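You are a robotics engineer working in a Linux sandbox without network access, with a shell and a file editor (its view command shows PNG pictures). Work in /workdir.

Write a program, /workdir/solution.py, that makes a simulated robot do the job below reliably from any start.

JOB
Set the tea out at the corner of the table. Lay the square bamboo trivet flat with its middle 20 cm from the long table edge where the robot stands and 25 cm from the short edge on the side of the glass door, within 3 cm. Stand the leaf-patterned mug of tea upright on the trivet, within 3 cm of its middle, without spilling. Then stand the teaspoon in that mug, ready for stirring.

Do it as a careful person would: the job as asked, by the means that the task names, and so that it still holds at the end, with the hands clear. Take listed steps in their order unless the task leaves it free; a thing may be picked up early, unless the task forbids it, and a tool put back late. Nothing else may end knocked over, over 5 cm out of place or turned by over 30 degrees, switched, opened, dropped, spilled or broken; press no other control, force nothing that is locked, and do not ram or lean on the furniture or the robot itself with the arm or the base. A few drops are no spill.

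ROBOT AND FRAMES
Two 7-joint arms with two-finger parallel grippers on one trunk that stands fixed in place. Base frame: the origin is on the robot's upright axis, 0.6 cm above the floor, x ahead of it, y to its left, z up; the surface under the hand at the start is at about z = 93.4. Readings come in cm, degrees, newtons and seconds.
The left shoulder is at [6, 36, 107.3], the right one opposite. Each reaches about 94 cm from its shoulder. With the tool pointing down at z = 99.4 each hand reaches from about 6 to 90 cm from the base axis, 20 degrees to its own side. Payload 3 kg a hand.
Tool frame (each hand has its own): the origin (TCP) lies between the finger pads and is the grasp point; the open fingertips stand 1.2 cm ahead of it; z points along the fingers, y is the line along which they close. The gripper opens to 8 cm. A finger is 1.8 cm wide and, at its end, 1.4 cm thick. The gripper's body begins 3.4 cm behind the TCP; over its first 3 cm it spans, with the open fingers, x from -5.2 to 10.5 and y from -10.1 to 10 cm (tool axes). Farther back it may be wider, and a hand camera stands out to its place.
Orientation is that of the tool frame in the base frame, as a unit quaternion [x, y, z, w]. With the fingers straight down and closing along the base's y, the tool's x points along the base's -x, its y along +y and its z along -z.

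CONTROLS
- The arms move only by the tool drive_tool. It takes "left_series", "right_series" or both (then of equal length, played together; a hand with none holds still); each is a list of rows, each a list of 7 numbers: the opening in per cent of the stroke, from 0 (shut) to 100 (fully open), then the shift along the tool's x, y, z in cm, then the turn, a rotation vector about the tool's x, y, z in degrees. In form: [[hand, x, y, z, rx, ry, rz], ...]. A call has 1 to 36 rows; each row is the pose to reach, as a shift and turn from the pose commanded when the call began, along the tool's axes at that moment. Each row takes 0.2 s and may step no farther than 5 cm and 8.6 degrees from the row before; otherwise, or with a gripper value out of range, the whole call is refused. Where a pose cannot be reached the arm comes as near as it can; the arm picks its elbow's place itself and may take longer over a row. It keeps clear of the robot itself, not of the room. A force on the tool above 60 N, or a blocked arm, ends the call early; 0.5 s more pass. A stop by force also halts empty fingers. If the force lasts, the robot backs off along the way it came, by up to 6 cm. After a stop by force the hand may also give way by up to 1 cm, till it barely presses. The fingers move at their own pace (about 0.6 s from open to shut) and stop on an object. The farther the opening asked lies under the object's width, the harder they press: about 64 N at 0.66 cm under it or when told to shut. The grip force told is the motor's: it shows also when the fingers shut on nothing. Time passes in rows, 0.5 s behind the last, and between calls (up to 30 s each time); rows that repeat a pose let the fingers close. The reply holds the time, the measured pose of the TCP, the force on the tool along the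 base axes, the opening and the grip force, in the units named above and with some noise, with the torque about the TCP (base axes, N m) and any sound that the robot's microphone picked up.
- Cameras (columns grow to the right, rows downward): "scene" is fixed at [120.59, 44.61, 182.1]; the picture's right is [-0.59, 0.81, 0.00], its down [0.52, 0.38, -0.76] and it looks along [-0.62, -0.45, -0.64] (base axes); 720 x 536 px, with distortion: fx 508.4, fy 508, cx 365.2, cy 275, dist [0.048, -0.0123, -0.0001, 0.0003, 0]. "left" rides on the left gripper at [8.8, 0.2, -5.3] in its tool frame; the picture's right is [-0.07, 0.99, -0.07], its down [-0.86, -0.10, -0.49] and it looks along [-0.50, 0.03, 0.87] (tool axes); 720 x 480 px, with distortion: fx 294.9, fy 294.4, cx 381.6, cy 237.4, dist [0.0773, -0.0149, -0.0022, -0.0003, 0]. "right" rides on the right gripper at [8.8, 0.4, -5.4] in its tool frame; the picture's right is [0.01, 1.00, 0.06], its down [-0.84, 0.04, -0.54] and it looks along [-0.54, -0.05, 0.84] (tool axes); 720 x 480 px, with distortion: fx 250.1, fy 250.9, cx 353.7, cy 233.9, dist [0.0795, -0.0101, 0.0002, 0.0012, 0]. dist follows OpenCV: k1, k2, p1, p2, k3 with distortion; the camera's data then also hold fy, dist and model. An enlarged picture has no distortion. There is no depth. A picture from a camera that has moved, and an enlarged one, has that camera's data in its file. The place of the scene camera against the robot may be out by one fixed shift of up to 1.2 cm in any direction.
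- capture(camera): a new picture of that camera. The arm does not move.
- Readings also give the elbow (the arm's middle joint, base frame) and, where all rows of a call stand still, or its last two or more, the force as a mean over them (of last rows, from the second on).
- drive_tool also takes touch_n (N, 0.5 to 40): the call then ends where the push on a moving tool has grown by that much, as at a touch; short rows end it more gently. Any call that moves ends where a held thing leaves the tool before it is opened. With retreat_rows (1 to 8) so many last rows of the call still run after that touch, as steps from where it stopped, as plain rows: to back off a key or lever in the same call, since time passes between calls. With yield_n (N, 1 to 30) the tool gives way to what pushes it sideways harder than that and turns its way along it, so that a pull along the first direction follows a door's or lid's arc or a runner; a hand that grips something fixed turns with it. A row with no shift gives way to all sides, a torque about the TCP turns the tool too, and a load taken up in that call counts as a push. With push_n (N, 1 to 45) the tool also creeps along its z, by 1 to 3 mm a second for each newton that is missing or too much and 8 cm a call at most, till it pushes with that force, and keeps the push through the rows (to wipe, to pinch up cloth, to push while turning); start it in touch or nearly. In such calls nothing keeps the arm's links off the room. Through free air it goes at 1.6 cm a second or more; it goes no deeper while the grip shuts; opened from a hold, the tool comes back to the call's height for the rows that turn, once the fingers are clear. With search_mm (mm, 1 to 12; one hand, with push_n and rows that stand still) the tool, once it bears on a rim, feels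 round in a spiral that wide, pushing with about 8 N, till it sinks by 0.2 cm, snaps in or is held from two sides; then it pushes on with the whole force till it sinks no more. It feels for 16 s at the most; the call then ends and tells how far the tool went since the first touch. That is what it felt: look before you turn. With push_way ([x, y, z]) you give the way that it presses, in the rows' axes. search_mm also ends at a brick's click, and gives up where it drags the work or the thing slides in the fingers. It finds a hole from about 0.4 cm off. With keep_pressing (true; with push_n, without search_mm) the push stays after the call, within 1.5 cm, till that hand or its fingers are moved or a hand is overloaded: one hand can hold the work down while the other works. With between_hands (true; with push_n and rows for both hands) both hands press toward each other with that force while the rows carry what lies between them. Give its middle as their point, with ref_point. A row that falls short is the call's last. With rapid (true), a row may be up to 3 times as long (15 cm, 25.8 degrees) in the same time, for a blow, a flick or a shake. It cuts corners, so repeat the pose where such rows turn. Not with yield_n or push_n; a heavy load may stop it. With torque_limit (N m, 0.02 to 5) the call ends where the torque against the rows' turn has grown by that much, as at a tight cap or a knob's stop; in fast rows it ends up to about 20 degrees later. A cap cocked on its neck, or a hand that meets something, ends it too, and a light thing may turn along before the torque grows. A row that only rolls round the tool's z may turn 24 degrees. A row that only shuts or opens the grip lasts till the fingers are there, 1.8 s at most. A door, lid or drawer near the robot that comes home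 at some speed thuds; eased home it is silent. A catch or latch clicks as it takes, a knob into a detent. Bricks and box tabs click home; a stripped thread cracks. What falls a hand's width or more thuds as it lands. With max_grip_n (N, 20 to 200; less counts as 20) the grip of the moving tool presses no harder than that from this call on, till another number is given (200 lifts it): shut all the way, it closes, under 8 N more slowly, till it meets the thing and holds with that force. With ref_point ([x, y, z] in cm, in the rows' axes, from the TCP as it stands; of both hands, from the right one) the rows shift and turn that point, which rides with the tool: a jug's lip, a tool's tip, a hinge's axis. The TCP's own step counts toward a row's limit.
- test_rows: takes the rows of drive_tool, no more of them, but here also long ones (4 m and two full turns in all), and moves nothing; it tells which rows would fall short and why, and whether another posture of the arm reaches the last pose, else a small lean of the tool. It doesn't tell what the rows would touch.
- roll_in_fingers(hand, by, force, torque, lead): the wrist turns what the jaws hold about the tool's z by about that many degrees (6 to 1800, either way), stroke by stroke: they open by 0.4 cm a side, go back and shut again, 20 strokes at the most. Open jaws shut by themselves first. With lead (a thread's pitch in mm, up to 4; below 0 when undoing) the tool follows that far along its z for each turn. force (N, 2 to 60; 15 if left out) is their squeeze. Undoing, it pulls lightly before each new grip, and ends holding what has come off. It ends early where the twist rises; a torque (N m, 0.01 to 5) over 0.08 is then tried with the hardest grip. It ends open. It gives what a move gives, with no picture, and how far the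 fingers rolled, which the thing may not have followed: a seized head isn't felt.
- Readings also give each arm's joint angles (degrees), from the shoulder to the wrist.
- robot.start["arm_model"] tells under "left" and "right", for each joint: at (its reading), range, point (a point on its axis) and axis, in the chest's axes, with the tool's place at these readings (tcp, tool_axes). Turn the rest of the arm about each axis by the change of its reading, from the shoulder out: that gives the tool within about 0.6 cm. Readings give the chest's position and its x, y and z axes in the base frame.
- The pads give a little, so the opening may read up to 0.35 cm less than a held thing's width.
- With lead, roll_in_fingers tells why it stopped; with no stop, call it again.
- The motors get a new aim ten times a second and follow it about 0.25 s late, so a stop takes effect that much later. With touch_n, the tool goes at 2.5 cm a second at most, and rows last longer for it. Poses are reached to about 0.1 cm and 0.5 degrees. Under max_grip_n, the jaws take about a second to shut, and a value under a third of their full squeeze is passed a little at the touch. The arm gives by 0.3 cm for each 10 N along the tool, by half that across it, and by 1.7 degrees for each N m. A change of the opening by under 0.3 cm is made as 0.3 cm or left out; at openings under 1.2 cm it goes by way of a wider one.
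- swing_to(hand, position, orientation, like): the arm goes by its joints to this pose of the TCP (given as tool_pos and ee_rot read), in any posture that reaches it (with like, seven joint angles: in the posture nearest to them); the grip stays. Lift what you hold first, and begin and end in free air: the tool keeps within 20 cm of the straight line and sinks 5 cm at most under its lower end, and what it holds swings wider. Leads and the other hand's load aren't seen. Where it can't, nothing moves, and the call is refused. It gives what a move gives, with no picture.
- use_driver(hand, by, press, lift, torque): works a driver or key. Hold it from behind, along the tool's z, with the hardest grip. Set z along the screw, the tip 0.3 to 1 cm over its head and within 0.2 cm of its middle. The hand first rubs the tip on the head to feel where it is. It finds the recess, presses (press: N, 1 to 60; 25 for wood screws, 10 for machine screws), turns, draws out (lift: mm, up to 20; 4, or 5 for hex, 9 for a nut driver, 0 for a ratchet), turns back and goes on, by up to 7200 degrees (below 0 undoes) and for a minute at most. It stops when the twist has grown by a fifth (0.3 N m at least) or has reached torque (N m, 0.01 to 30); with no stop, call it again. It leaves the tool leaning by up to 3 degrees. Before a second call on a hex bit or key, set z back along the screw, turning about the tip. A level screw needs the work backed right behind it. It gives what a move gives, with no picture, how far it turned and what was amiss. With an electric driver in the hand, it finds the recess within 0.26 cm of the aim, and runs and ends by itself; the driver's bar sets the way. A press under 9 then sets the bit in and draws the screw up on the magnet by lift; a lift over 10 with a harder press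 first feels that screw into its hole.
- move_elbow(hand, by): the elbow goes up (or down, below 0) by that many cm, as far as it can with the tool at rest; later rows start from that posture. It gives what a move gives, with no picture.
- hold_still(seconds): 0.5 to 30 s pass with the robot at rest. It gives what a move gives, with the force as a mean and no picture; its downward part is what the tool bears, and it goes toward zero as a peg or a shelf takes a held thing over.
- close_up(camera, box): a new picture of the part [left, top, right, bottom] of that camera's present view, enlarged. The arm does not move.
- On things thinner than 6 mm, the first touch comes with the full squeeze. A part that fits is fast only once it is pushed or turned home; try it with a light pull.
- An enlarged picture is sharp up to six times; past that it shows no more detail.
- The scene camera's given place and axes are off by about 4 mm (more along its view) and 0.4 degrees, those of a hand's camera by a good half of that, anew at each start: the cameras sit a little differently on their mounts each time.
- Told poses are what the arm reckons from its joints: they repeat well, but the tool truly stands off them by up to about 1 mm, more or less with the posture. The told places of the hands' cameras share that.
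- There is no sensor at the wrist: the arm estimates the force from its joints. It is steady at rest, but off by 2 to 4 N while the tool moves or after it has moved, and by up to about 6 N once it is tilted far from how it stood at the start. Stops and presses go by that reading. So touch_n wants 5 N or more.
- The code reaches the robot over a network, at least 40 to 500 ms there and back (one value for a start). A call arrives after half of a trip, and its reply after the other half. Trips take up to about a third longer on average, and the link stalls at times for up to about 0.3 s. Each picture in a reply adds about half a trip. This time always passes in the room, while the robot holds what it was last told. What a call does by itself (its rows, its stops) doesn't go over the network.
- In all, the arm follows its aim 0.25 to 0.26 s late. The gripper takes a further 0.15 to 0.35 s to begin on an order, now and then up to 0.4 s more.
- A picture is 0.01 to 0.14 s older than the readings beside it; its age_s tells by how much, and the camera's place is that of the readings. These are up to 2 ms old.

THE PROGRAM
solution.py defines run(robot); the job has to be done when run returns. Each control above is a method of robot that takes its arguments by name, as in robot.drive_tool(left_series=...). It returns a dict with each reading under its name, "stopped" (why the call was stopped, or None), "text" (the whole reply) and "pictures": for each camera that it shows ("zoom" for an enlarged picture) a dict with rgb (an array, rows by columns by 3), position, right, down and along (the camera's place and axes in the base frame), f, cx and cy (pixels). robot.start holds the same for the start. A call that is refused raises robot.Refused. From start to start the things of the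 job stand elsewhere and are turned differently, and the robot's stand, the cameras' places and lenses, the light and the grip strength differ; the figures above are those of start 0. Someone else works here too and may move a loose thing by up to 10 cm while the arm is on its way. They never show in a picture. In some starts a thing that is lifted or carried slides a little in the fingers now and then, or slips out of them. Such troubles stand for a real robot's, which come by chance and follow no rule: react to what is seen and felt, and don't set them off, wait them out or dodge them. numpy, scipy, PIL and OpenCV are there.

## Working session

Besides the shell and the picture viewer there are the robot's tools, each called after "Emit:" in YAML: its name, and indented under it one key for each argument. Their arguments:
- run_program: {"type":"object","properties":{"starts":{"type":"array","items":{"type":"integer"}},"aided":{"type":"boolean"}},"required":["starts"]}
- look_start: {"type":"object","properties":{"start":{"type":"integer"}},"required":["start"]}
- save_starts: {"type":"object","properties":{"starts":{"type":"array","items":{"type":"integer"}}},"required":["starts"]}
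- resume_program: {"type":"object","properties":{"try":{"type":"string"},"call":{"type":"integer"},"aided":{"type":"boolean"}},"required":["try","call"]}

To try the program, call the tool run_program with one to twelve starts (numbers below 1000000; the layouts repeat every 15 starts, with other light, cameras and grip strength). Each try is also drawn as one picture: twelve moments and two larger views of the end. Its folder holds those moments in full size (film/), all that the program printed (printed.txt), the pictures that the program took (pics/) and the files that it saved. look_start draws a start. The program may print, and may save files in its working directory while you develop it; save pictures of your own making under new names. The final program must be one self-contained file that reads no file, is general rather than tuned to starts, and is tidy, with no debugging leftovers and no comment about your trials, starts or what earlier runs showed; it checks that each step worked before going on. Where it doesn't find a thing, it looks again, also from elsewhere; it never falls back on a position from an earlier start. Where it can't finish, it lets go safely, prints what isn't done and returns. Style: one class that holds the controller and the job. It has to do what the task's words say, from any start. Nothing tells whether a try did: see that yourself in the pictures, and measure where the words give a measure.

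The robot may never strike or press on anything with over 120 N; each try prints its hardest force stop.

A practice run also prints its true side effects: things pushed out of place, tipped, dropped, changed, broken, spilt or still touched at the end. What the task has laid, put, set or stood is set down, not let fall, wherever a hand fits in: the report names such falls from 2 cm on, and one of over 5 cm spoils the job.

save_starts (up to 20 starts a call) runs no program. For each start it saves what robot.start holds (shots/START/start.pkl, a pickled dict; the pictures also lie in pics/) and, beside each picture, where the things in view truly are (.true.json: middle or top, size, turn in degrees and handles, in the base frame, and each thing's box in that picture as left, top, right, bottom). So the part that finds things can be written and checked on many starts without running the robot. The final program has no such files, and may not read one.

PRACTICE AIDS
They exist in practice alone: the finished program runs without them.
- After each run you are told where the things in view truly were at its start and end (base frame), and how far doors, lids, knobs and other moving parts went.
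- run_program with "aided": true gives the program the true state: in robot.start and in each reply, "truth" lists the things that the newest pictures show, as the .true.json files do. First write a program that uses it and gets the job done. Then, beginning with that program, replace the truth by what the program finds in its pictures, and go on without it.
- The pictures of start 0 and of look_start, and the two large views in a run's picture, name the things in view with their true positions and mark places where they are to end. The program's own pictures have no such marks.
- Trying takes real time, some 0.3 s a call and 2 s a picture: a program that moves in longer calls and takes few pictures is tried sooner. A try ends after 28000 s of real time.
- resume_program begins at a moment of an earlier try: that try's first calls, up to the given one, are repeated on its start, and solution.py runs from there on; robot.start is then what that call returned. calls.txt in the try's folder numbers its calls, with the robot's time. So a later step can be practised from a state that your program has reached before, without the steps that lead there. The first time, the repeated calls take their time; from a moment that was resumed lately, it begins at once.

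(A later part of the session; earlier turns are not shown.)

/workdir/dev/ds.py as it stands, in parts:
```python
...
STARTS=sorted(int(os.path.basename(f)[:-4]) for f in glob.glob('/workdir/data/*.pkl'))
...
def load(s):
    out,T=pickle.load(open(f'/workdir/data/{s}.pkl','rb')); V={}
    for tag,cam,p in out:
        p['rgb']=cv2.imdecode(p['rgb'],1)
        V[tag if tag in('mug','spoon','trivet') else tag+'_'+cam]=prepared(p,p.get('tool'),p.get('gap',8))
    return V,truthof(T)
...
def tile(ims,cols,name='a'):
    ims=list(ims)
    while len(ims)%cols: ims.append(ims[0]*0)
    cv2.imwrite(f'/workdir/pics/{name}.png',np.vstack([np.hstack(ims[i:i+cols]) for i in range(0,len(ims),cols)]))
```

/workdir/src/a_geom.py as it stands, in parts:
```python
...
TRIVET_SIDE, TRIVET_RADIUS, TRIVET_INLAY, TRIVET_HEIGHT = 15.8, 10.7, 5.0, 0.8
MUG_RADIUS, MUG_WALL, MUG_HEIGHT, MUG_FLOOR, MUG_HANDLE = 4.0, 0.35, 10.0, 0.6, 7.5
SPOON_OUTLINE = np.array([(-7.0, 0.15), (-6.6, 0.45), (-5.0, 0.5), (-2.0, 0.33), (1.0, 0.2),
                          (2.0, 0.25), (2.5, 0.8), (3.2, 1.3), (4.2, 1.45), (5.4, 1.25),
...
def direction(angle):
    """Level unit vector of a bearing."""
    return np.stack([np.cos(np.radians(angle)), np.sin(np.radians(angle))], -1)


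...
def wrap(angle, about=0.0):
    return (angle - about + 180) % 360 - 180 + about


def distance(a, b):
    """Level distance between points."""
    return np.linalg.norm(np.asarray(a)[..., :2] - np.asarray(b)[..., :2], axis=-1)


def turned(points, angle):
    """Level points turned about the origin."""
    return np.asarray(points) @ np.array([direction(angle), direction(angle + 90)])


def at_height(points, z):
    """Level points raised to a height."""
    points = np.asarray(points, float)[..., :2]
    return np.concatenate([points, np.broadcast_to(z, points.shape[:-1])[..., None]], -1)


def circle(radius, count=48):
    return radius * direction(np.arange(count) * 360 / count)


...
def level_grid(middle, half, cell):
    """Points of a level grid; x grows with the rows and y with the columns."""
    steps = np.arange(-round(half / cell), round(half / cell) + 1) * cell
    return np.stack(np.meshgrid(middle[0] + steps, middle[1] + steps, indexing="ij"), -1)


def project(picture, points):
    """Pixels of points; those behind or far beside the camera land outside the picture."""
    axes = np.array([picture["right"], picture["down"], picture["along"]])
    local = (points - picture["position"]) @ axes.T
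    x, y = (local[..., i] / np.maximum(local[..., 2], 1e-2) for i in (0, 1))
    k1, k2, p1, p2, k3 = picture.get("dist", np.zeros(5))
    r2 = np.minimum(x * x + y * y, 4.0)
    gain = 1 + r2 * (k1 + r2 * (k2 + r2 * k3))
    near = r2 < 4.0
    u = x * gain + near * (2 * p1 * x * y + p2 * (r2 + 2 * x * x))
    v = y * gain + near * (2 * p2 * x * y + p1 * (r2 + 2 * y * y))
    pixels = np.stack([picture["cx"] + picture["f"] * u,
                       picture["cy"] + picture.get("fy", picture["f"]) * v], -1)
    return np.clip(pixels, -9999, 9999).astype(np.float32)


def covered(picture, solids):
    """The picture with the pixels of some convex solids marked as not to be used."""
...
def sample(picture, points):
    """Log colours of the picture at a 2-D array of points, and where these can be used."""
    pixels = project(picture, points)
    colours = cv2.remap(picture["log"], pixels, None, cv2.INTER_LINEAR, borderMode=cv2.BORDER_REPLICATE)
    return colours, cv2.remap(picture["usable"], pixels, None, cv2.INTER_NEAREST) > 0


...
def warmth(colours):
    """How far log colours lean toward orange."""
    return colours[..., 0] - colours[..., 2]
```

View /workdir/pics/a.png

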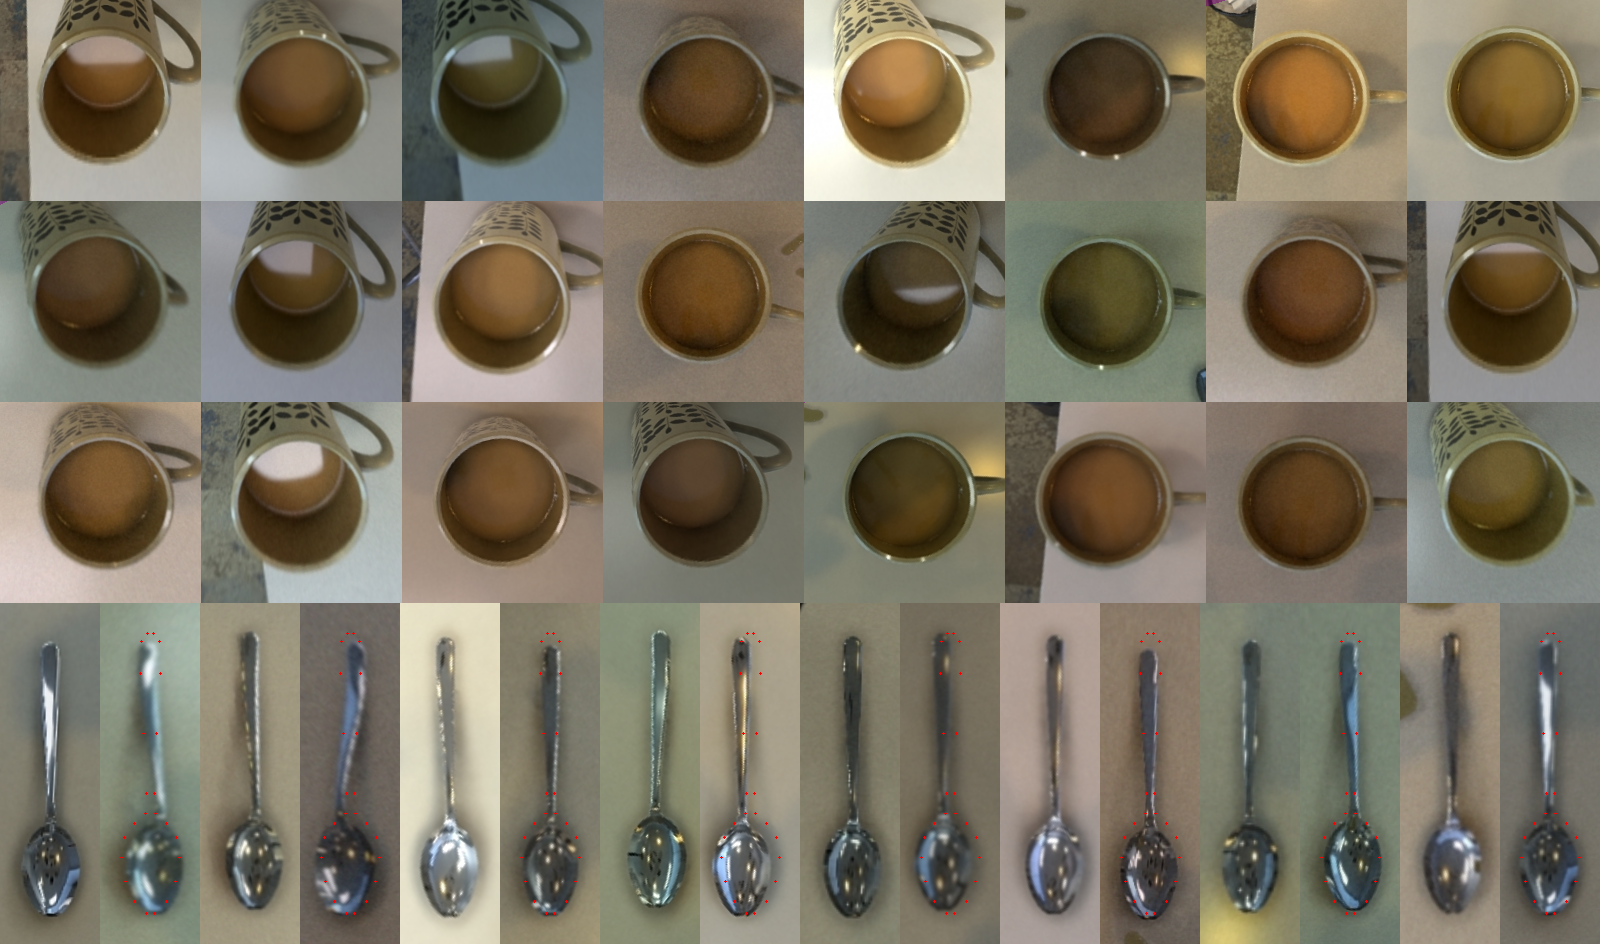

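```bash
cd /workdir; cat > src/b_vision.py <<'E'
def slopes(field, usable, blur, softness):
    """Gradients of a field, their length levelled off toward 1 above the softness."""
    rises = np.array(np.gradient(cv2.GaussianBlur(field, (0, 0), blur)))
    usable = ndimage.binary_erosion(usable, iterations=int(blur) + 1, border_value=1)
    return (rises * usable / np.sqrt((rises ** 2).sum(0) + softness ** 2)).astype(np.float32)


def stencil(outline, half, cell):
    """A filled outline on a level grid about the origin."""
    middle = round(half / cell)
    image = np.zeros((8 * middle + 4, 8 * middle + 4), np.uint8)
    corners = (outline[:, ::-1] / cell + middle) * 4 + 1.5
    cv2.fillPoly(image, [np.round(corners * 16).astype(np.int32)], 255, shift=4)
    return cv2.resize(image, None, fx=0.25, fy=0.25, interpolation=cv2.INTER_AREA) / np.float32(255)


def correlate(field, kernel):
    return cv2.filter2D(field, -1, kernel.astype(np.float32), borderType=cv2.BORDER_CONSTANT)


def edge_match(rises, shape):
    """At each place, how well the gradients agree with those of a shape (1 at best)."""
    kernels = np.array(np.gradient(shape))
    kernels /= np.hypot(*kernels).sum()
    return correlate(rises[0], kernels[0]) + correlate(rises[1], kernels[1])


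def peak(scores, grid):
    index = np.unravel_index(np.argmax(scores), scores.shape)
    return float(scores[index]), grid[index]


def refine(score, start, steps):
    """Climb to the nearest maximum of a score; gives its value and place."""
    start = np.asarray(start, float)
    simplex = np.vstack([start, start + np.diag(steps)])
    best = optimize.minimize(lambda v: -score(v), start, method="Nelder-Mead",
                             options={"initial_simplex": simplex, "xatol": 0.01, "fatol": 1e-3})
    return -best.fun, best.x


def fit_border(along, across):
    """The line across = offset + slope * along that most border points lie on, and their count."""
    best = np.zeros(len(along), bool)
    for slope in np.tan(np.radians(np.arange(-30, 30, 0.5))):
        offsets = across - slope * along
        near = np.abs(offsets[:, None] - offsets[None, ::4]) < 0.5
        if near.size and near.sum(0).max() > best.sum():
            best = near[:, near.sum(0).argmax()]
    return (np.polyfit(along[best], across[best], 1) if best.sum() > 2 else None), best.sum()


def find_corner(picture, height, inside):
    """The table's near right corner and the bearing of its short edge, or None."""
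    cell = 0.25
    grid = level_grid(inside, 60, cell)
    colours, usable = sample(picture, at_height(grid, height))
    smooth = cv2.GaussianBlur(colours, (0, 0), 1.0)
    rough = np.sqrt(sum(np.gradient(smooth, axis=axis) ** 2 for axis in (0, 1)).mean(-1))
    bright = smooth.mean(-1)
    plain = usable & (rough < 0.025)
    if not plain.any():
        return None
    plain &= bright > np.percentile(bright[plain], 70) - 0.6
    labels, _ = ndimage.label(ndimage.binary_opening(plain, np.ones((7, 7))))
    top = labels == 1 + np.bincount(labels[distance(grid, inside) < 25], minlength=2)[1:].argmax()
    lines = []
    for axis in (0, 1):
        on_top, seen, places, edges = (np.swapaxes(a, 0, axis) for a in (top, usable, grid, rough))
        lanes = np.arange(on_top.shape[1])
        before = np.maximum(on_top.argmax(0) - np.arange(7)[:, None], 0)
        first = before[edges[before, lanes].argmax(0), lanes]
        border = places[first, lanes][seen[before, lanes].all(0) & (before[-1] > 0)]
        line, count = fit_border(border[:, 1 - axis], border[:, axis])
        if count * cell < 18:
            return None
        lines.append(line)
    (long_slope, long_offset), (short_slope, short_offset) = lines
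    angles = np.degrees(np.arctan([-long_slope, short_slope]))
    if np.ptp(angles) > 2.5:
        return None
    corner = np.linalg.solve([[1, -long_slope], [-short_slope, 1]], [long_offset, short_offset])
    return np.array([*corner, angles.mean()])


def trivet_outline(angle):
    rounding = (TRIVET_SIDE / np.sqrt(2) - TRIVET_RADIUS) / (np.sqrt(2) - 1)
    arcs = rounding * direction(np.arange(7.5, 360, 15))
    return turned(arcs + np.sign(arcs) * (TRIVET_SIDE / 2 - rounding), angle)


def find_trivet(picture, height, near, reach, allowed):
    """Score and [x, y, angle] of the best orange square with a dark round inlay."""
    cell = 0.3
    grid = level_grid(near, reach + 12, cell)
    colours, usable = sample(picture, at_height(grid, height + TRIVET_HEIGHT))
    rises = slopes(warmth(colours), usable, 1.3, 0.04)
    allowed = allowed(grid) & (distance(grid, near) < reach)
    inlay = stencil(circle(TRIVET_INLAY), 12, cell)
    found = []
    for angle in range(0, 90, 5):
        shape = stencil(trivet_outline(angle), 12, cell) - inlay
        score, place = peak(edge_match(rises, shape) * allowed, grid)
        found.append((score, np.array([*place, angle])))
    return max(found, key=lambda item: item[0])


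def paleness(colours):
    """Rises from the brown inside of the mug to its rim."""
    return colours[..., 2] - 0.5 * colours[..., 0]


def rim_score(picture, middle, radius, axes=np.eye(3)[:2]):
    """How sharply the inside of a mug ends on this circle (1 at best)."""
    spokes = circle(1.0, 90) @ axes
    step = max(0.09, np.linalg.norm(middle - picture["position"]) / picture["f"])
    radii = radius + step * np.array([-1.5, -0.5, 0.5, 1.5])
    colours, usable = sample(picture, middle + radii[:, None, None] * spokes)
    rise = np.array([-0.5, -0.5, 0.5, 0.5]) @ paleness(colours)
    seen = usable.all(0)
    return (seen * rise / np.hypot(rise, 0.12)).sum() / max(seen.sum(), 0.6 * len(seen))


def find_mug(picture, height, near, reach, allowed):
    """Score and [x, y, scale] of the best rim of a mug that stands at this height."""
    cell = 0.2
    grid = level_grid(near, reach + 6, cell)
    colours, usable = sample(picture, at_height(grid, height + MUG_HEIGHT))
    rises = slopes(-paleness(colours), usable, 1.0, 0.03)
    opening = stencil(circle(MUG_RADIUS - MUG_WALL), 5, cell)
    scores = edge_match(rises, opening) * allowed(grid) * (distance(grid, near) < reach)

    def score(v):
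        scale = 1 + v[2] / MUG_HEIGHT
        middle = np.array([v[0], v[1], height + MUG_HEIGHT * scale])
        return rim_score(picture, middle, (MUG_RADIUS - MUG_WALL) * scale) - 0.15 * v[2] ** 2

    found = []
    for _ in range(3):
        place = peak(scores, grid)[1]
        scores[distance(grid, place) < 0.7] = 0
        value, (x, y, growth) = refine(score, [*place, 0], [0.15, 0.15, -0.2])
        found.append((value, np.array([x, y, 1 + growth / MUG_HEIGHT])))
    return max(found, key=lambda item: item[0])


def standing_out(colours, usable, cell):
    """How much each cell differs from the surface around it in the way that steel does (0 to 1)."""
    levels = np.clip((colours - 2.3) * 77, 0, 255).astype(np.uint8)
    change = (levels - cv2.medianBlur(levels, 2 * round(3 / cell) + 1).astype(np.float32)) / 77
    yellow = np.clip((cv2.GaussianBlur(warmth(change), (0, 0), 0.2 / cell) - 0.1) / 0.15, 0, 1)
    smooth = cv2.GaussianBlur(colours, (0, 0), 0.07 / cell)
    edges = sum(np.gradient(smooth, axis=axis) ** 2 for axis in (0, 1)) * (0.25 / cell) ** 2
    power = (change ** 2 + edges).mean(-1)
    return (power / (power + 0.2 ** 2) * (1 - yellow) * usable).astype(np.float32)


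def spoon_probes():
    """Points on and around a spoon and, for its handle and its bowl, their weights."""
    along = np.arange(-6.8, 6.9, 0.2)
    width = np.interp(along, *SPOON_OUTLINE.T)
    inner = np.concatenate([np.c_[along, width * share] for share in (-0.8, -0.4, 0, 0.4, 0.8)])
    outer = [np.c_[along, side * (width + gap)] for side in (-1, 1) for gap in (0.35, 0.7, 1.1)]
    outer += [[(side * end, across)] for side in (-1, 1) for end in np.arange(7.2, 8.5, 0.15)
              for across in np.arange(-0.3, 0.35, 0.1)]
    points = np.concatenate([inner, *outer])
    on_spoon = np.arange(len(points)) < len(inner)
    parts = (points[:, 0] < -2.5, np.abs(points[:, 0]) <= 2.5, points[:, 0] > 2.5)
    return points, np.array([(part & on_spoon) / (part & on_spoon).sum()
                             - (part & ~on_spoon) / (part & ~on_spoon).sum() for part in parts])


def find_spoon(picture, height, near, reach, allowed):
    """Score and [x, y, bearing of the bowl] of the best spoon that lies at this height."""
    cell = 0.2
    grid = level_grid(near, reach + 9, cell)
    colours, usable = sample(picture, at_height(grid, height + SPOON_HEIGHT / 2))
    field = standing_out(colours, usable, cell)
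    points, weights = spoon_probes()
    coarse, places = cv2.GaussianBlur(field, (0, 0), 1.0)[::2, ::2].copy(), grid[::2, ::2]
    allowed = allowed(places) & (distance(places, near) < reach)
    guesses = []
    for angle in range(0, 360, 6):
        cells = tuple((np.round(turned(points, angle) / (2 * cell)).astype(int) + 22).T)
        scores = allowed.astype(np.float32)
        for part in weights:
            kernel = np.zeros((45, 45))
            np.add.at(kernel, cells, part)
            scores *= np.maximum(correlate(coarse, kernel), 0)
        value, place = peak(scores, places)
        guesses.append((value, *place, angle))
    guess = max(guesses)[1:]
    cell = 0.08
    grid = level_grid(guess, 11, cell)
    field = standing_out(*sample(picture, at_height(grid, height + SPOON_HEIGHT / 2)), cell)

    def score(v):
        cells = (turned(points, v[2]) + v[:2] - grid[0, 0]) / cell
        return np.cbrt(np.maximum(weights @ ndimage.map_coordinates(field, cells.T, order=1), 0).prod())

    return refine(score, guess, [0.2, 0.2, 2.0])


E
cat > dev/e1.py <<'E'
from ds import *
which=sys.argv[1]
rows={}
for s in STARTS:
    V,t=load(s); corner=t['goal']-turned([20,25],t['a'])
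    on=lambda g:(turned(g-corner,-t['a'])>0).all(-1)&(g[...,0]<105)
    for k,p in V.items():
        t0=time.time()
        if which=='corner':
            if not k.startswith(('near','parked')): continue
            c=find_corner(p,t['z'],(50,0))
            sc=1.*(c is not None); e=99 if c is None else distance(c[:2]+turned([20,25],c[2]),t['goal']); x=0
        else:
            f=globals()['find_'+which]
            if k==which: sc,r=f(p,t['z'],t[which]+[3,2],14,on)
            elif k.startswith(('near','parked','far')): sc,r=f(p,t['z'],(55,0),65,on)
            else: continue
            e=distance(r,t[which]); x={'mug':r[2]-1,'spoon':wrap(r[2]-t['syaw']),'trivet':wrap(4*(r[2]-t['tyaw']))/4}[which]
        rows.setdefault(k,[]).append((s,sc,e,x,time.time()-t0))
for k,r in rows.items():
    r=np.array(r); ok=r[:,2]<2.5
    print(k,'ok',ok.sum(),'/',len(r),'t %.2f'%r[:,4].mean())
    if ok.any(): print('   good score',np.sort(r[ok,1]).round(2)[[0,min(1,ok.sum()-1),min(2,ok.sum()-1),ok.sum()//2,-1]],'err mean %.2f max %.2f'%(r[ok,2].mean(),r[ok,2].max()),'x',np.percentile(r[ok,3],[0,50,100]).round(3))
    if (~ok).any(): print('   bad',[(int(a),round(float(b),2)) for a,b in sorted(r[~ok,:2].tolist(),key=lambda x:-x[1])[:5]])
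A=np.array([r for k,r in rows.items() if k!=which]); b=A[:,:,1].argmax(0); B=A[b,np.arange(A.shape[1])]
print('best of survey: min score %.2f max err %.2f'%(B[:,1].min(),B[:,2].max()))
E
cd dev; (python3 e1.py corner; python3 e1.py trivet;  python3 e1.py mug) > /tmp/o1 2>&1 & python3 e1.py spoon; wait; cat /tmp/o1
```

```text
far_left ok 13 / 26 t 0.84
   good score [0.36 0.52 0.52 0.61 0.68] err mean 0.53 max 1.12 x [-5.102  0.452  7.544]
   bad [(7, 0.59), (20, 0.58), (22, 0.57), (5, 0.57), (25, 0.55)]
far_right ok 16 / 26 t 0.84
   good score [0.42 0.56 0.57 0.63 0.68] err mean 0.30 max 0.53 x [-5.364 -1.286  3.427]
   bad [(20, 0.55), (22, 0.54), (25, 0.51), (9, 0.5), (5, 0.43)]
near_left ok 12 / 26 t 0.84
   good score [0.49 0.5  0.53 0.62 0.69] err mean 0.36 max 0.91 x [-4.299 -0.573  4.757]
   bad [(9, 0.72), (25, 0.62), (13, 0.51), (21, 0.51), (11, 0.49)]
near_right ok 15 / 26 t 0.83
   good score [0.59 0.6  0.62 0.67 0.74] err mean 0.36 max 0.66 x [-4.34   0.868  4.149]
   bad [(0, 0.56), (18, 0.54), (1, 0.54), (15, 0.49), (16, 0.47)]
parked_scene ok 22 / 26 t 0.84
   good score [0.48 0.51 0.52 0.64 0.76] err mean 1.05 max 2.07 x [-7.678  0.257  6.198]
   bad [(10, 0.59), (3, 0.58), (25, 0.57), (5, 0.51)]
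spoon ok 26 / 26 t 0.16
   good score [0.54 0.58 0.59 0.64 0.7 ] err mean 0.32 max 0.71 x [-4.061  0.164  4.162]
best of survey: min score 0.61 max err 1.39
near_left ok 7 / 26 t 0.04
   good score [1. 1. 1. 1. 1.] err mean 0.51 max 1.02 x [0. 0. 0.]
   bad [(0, 0.0), (5, 0.0), (6, 0.0), (7, 0.0), (8, 0.0)]
near_right ok 26 / 26 t 0.04
   good score [1. 1. 1. 1. 1.] err mean 0.32 max 0.72 x [0. 0. 0.]
parked_scene ok 21 / 26 t 0.04
   good score [1. 1. 1. 1. 1.] err mean 1.14 max 2.13 x [0. 0. 0.]
   bad [(0, 1.0), (22, 1.0), (3, 0.0), (5, 0.0), (12, 0.0)]
best of survey: min score 1.00 max err 1.02
far_left ok 12 / 26 t 0.35
   good score [0.16 0.28 0.3  0.54 0.95] err mean 0.47 max 0.80 x [-2. -1.  3.]
   bad [(23, 0.28), (8, 0.23), (20, 0.22), (5, 0.2), (3, 0.2)]
far_right ok 3 / 26 t 0.35
   good score [0.37 0.45 0.56 0.45 0.56] err mean 0.49 max 0.61 x [-1. -1. -1.]
   bad [(10, 0.27), (7, 0.26), (25, 0.26), (22, 0.25), (0, 0.25)]
near_left ok 26 / 26 t 0.35
   good score [0.91 0.91 0.92 0.95 0.97] err mean 0.30 max 0.76 x [-2.  -0.5  3. ]
near_right ok 15 / 26 t 0.36
   good score [0.28 0.35 0.56 0.73 0.96] err mean 0.56 max 1.36 x [-2. -1.  3.]
   bad [(0, 0.28), (14, 0.27), (10, 0.26), (25, 0.26), (6, 0.24)]
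parked_scene ok 25 / 26 t 0.36
   good score [0.3  0.86 0.88 0.94 0.96] err mean 0.87 max 1.71 x [-2.  0.  5.]
   bad [(6, 0.96)]
trivet ok 26 / 26 t 0.05
   good score [0.9  0.9  0.91 0.94 0.96] err mean 0.25 max 0.61 x [-2. -1.  3.]
best of survey: min score 0.91 max err 0.98
far_left ok 13 / 26 t 0.11
   good score [0.67 0.95 0.96 0.98 0.98] err mean 0.56 max 1.10 x [-0.025 -0.001  0.007]
   bad [(10, 0.69), (11, 0.63), (15, 0.62), (13, 0.6), (24, 0.54)]
far_right ok 26 / 26 t 0.12
   good score [0.78 0.84 0.87 0.97 0.99] err mean 0.27 max 0.75 x [-0.015 -0.001  0.004]
near_left ok 6 / 26 t 0.12
   good score [0.87 0.96 0.98 0.98 0.99] err mean 0.55 max 0.97 x [-0.037 -0.001  0.002]
   bad [(7, 0.86), (22, 0.8), (25, 0.75), (14, 0.71), (24, 0.63)]
near_right ok 14 / 26 t 0.12
   good score [0.78 0.78 0.97 0.98 0.99] err mean 0.42 max 1.25 x [-0.042 -0.     0.002]
   bad [(15, 0.83), (0, 0.73), (14, 0.65), (23, 0.63), (24, 0.61)]
parked_scene ok 25 / 26 t 0.12
   good score [0.94 0.96 0.97 0.97 0.98] err mean 0.90 max 2.16 x [-0.001  0.004  0.012]
   bad [(5, 0.54)]
mug ok 26 / 26 t 0.02
   good score [0.69 0.7  0.75 0.98 0.99] err mean 0.22 max 0.48 x [-0.016  0.004  0.013]
best of survey: min score 0.97 max err 1.26
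```

```bash
cd /workdir; cat >> src/b_vision.py <<'E'
def mug_hull(mug, margin=0.0):
    """Corner points of the body of a mug [x, y, foot, scale, bearing of the handle]."""
    ring = circle(MUG_RADIUS * mug[3] + margin, 24) + mug[:2]
    return np.concatenate([at_height(ring, mug[2]), at_height(ring, mug[2] + MUG_HEIGHT * mug[3])])


def handle_curve(mug, angle):
    shape = MUG_HANDLE * mug[3]
    return at_height(mug[:2] + shape[:, :1] * direction(angle), mug[2] + shape[:, 1])


def find_handle(pictures, mug):
    """Bearing at which a thin loop stands out from the mug's body."""
    angles = np.arange(-180, 180, 2)
    curves = np.array([handle_curve(mug, angle) for angle in angles])
    evidence = np.zeros(len(angles))
    for picture in pictures:
        picture = covered(picture, [mug_hull(mug, 0.3)])
        across = np.cross(np.gradient(curves, axis=1), curves - picture["position"])
        across *= 0.8 / np.linalg.norm(across, axis=-1, keepdims=True)
        (left, on, right), seen = zip(*(sample(picture, curves + side * across) for side in (-1, 0, 1)))
        ridge = np.sqrt(np.maximum(((on - left) * (on - right)).sum(-1), 0))
        evidence += (np.all(seen, 0) * (ridge / (ridge + 0.15) - 0.3)).sum(1)
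    return angles[ndimage.gaussian_filter1d(evidence, 1.5, mode="wrap").argmax()]


def outlines(picture, height, grid, cell):
    """Where the picture shows sharp borders on the table, and where it shows the table at all."""
    colours, usable = sample(picture, at_height(grid, height))
    usable = ndimage.binary_erosion(usable, iterations=2)
    fine, broad = (np.array(np.gradient(cv2.GaussianBlur(colours, (0, 0), blur / cell), axis=(0, 1)))
                   for blur in (0.3, 0.7))
    sharp = (fine - broad) / cell
    grey = sharp.mean(-1, keepdims=True)
    strength = np.sqrt(((3 * (sharp - grey) + grey) ** 2).sum((0, -1)))
    return strength, usable


E
python3 - <<'E'
s=open('/workdir/src/a_geom.py').read()
s=s.replace("MUG_RADIUS, MUG_WALL, MUG_HEIGHT, MUG_FLOOR, MUG_HANDLE = 4.0, 0.35, 10.0, 0.6, 7.5\n","""MUG_RADIUS, MUG_WALL, MUG_HEIGHT, MUG_FLOOR = 4.0, 0.35, 10.0, 0.6
MUG_HANDLE = np.array([(4.4, 8.25), (4.8, 8.5), (5.2, 8.6), (5.7, 8.55), (6.15, 8.35), (6.5, 8.0),
                       (6.75, 7.5), (6.85, 6.5), (6.6, 5.3), (6.2, 4.5), (5.65, 3.7), (4.6, 2.4)])
""")
open('/workdir/src/a_geom.py','w').write(s)
E
cat > dev/v2.py <<'E'
from ds import *
A=[];E=[]
for s in STARTS:
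    V,t=load(s)
    mug=np.array([*t['mug'],t['z'],1,0])
    E.append([round(wrap(find_handle([V[k] for k in ks],mug)-t['handle'])) for ks in(['mug'],['far_right'])])
    if s not in (2,3,4,12,13,14,19,25): continue
    g=level_grid((55,10),40,.25)
    for k in('near_left','far_left','near_right'):
        st,ok=outlines(V[k],t['z'],g,.25)
        im=cv2.applyColorMap(np.clip(st*ok*2550,0,255).astype(np.uint8),cv2.COLORMAP_INFERNO); cv2.putText(im,f'{s} {k}',(3,12),0,.4,(0,255,0)); A.append(im)
print(E); tile(A,6)
E
cd dev; python3 v2.py
```

```text
[[5, 5], [2, 2], [3, 3], [2, 2], [3, 1], [4, 2], [1, 3], [6, 6], [11, 117], [-1, 1], [-2, 0], [4, 12], [0, 116], [1, 1], [1, 1], [1, 3], [2, 2], [1, 3], [0, 4], [3, 5], [6, 4], [1, 5], [0, 38], [11, 5], [3, 3], [0, 0]]
```

View /workdir/pics/a.png

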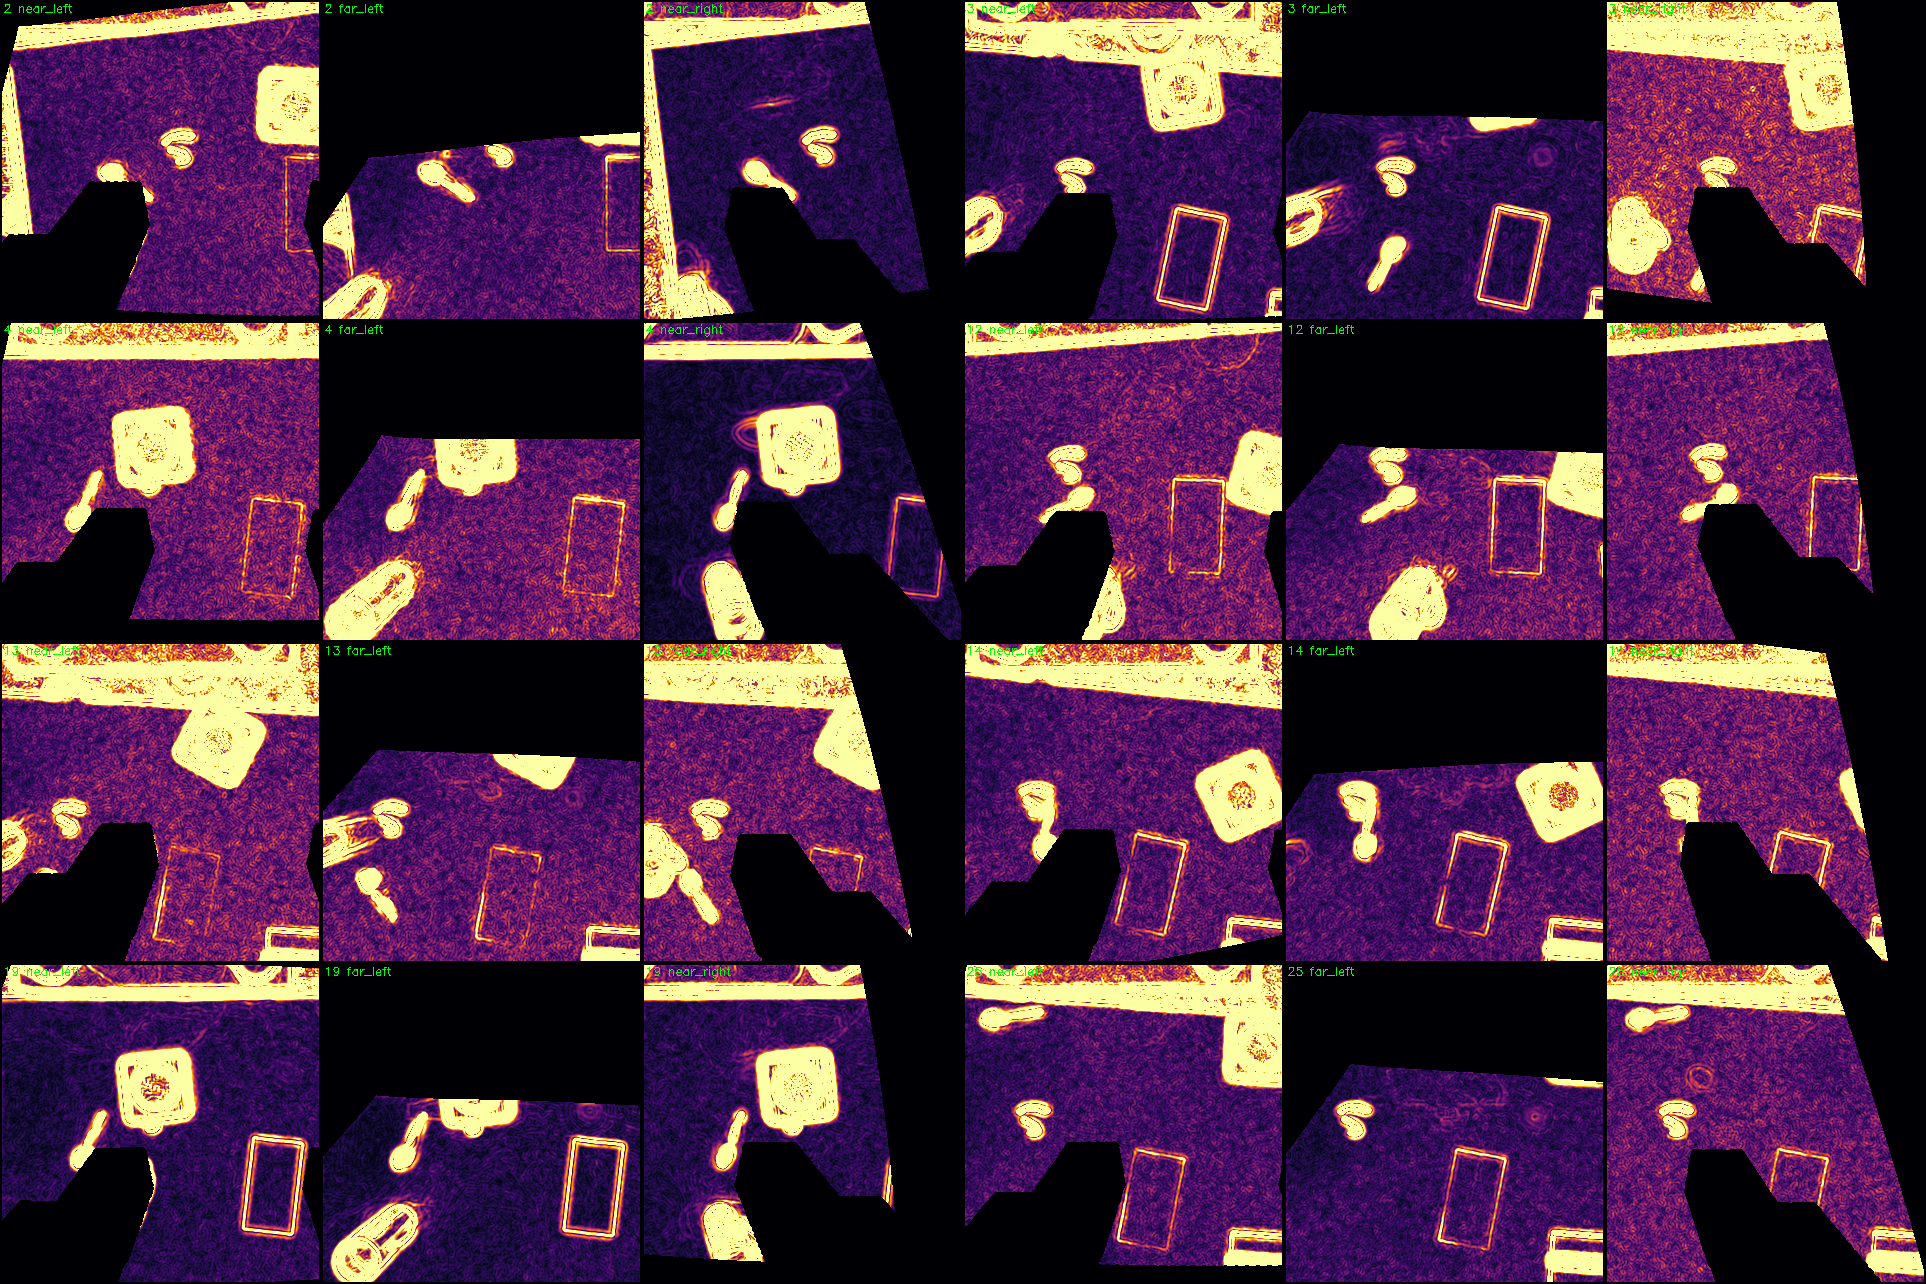

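```bash
cd /workdir; python3 - <<'E'
s=open('/workdir/src/b_vision.py').read()
s=s[:s.index('def outlines')]+'''def borders(picture, points, cell, on_table):
    """Evidence (0 to 2) of a thing's border on the table, and where the picture shows the table.

    Faint borders, such as a napkin's, count where they run straight on for some centimetres.
    """
    colours, usable = sample(picture, points)
    usable = ndimage.binary_erosion(usable & on_table, iterations=4)
    sharp = cv2.GaussianBlur(colours, (0, 0), 0.3 / cell) - cv2.GaussianBlur(colours, (0, 0), 0.7 / cell)
    sharp = 3 * sharp - 2 * sharp.mean(-1, keepdims=True)
    rises = np.array(np.gradient(sharp, cell, axis=(0, 1))) * usable[..., None]
    strength = np.sqrt((rises ** 2).sum((0, -1)))
    noise = max(np.median(strength[usable]) if usable.any() else 0, 0.015)
    rises = rises / np.hypot(strength, 2 * noise)[..., None]
    evidence = strength / 0.3
    for angle in range(0, 180, 6):
        line = stencil(turned([(-4, -0.1), (4, -0.1), (4, 0.1), (-4, 0.1)], angle), 4.5, cell)
        across = np.tensordot(direction(angle + 90), rises, 1).astype(np.float32)
        straight = np.linalg.norm(correlate(across, line / line.sum()), axis=-1)
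        evidence = np.maximum(evidence, straight / 0.45)
    return ndimage.maximum_filter(np.minimum(evidence, 2), 3), usable


def find_clutter(pictures, height, middle, on_table):
    """Level points on the borders of whatever lies on the uncovered parts of the table."""
    cell = 0.25
    grid = level_grid(middle, 65, cell)
    evidence, seen = map(np.array, zip(*(borders(picture, at_height(grid, height), cell, on_table(grid))
                                         for picture in pictures)))
    agreed = (evidence * seen).sum(0) > np.maximum(seen.sum(0), 1.3)
    labels, _ = ndimage.label(agreed, np.ones((3, 3)))
    agreed &= np.bincount(labels.ravel())[labels] * cell ** 2 > 3.0
    return grid[::2, ::2][agreed[::2, ::2]]


'''
open('/workdir/src/b_vision.py','w').write(s)
E
cat > dev/v2.py <<'E'
from ds import *
A=[]
for s in STARTS:
    V,t=load(s); corner=t['goal']-turned([20,25],t['a'])
    on=lambda g:(turned(g-corner,-t['a'])>1.5).all(-1)&(g[...,0]<105)
    mug=np.array([*t['mug'],t['z'],1,t['handle']])
    hc=handle_curve(mug,mug[4]); hc=np.concatenate([hc+[*d,0] for d in circle(1.5,6)])
    sol=[mug_hull(mug,1.2),hc,at_height(trivet_outline(t['tyaw'])*1.15+t['trivet'],t['z']),at_height(turned([(-7.7,-1.2),(4,-2.3),(7.7,-1.5),(7.7,1.5),(4,2.3),(-7.7,1.2)],t['syaw'])+t['spoon'],t['z']+.7)]
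    t0=time.time()
    P=find_clutter([covered(V[k],sol) for k in('near_left','far_left','near_right','far_right')],t['z'],(55,5),on)
    im=np.zeros((190,260,3),np.uint8); px=lambda p:np.round((np.array(p)[...,:2]-[12,-60])*2).astype(np.int32)[...,::-1].copy()
    cv2.polylines(im,[px(t['napkin'])],True,(0,0,255)); cv2.polylines(im,[px(x) for x in sol],True,(0,120,0))
    cv2.polylines(im,[px(corner+turned([(90,0),(0,0),(0,150)],t['a']))],False,(200,100,0)); cv2.circle(im,tuple(map(int,px(t['goal']))),21,(0,200,200))
    q=px(P); q=q[(q[:,0]<260)&(q[:,1]<190)]; im[q[:,1],q[:,0]]=255
    cv2.putText(im,f'{s}',(3,12),0,.4,(0,255,0)); A.append(im)
print(time.time()-t0); tile(A,7)
E
cd dev; python3 v2.py
```

```text
3.9783554077148438
```

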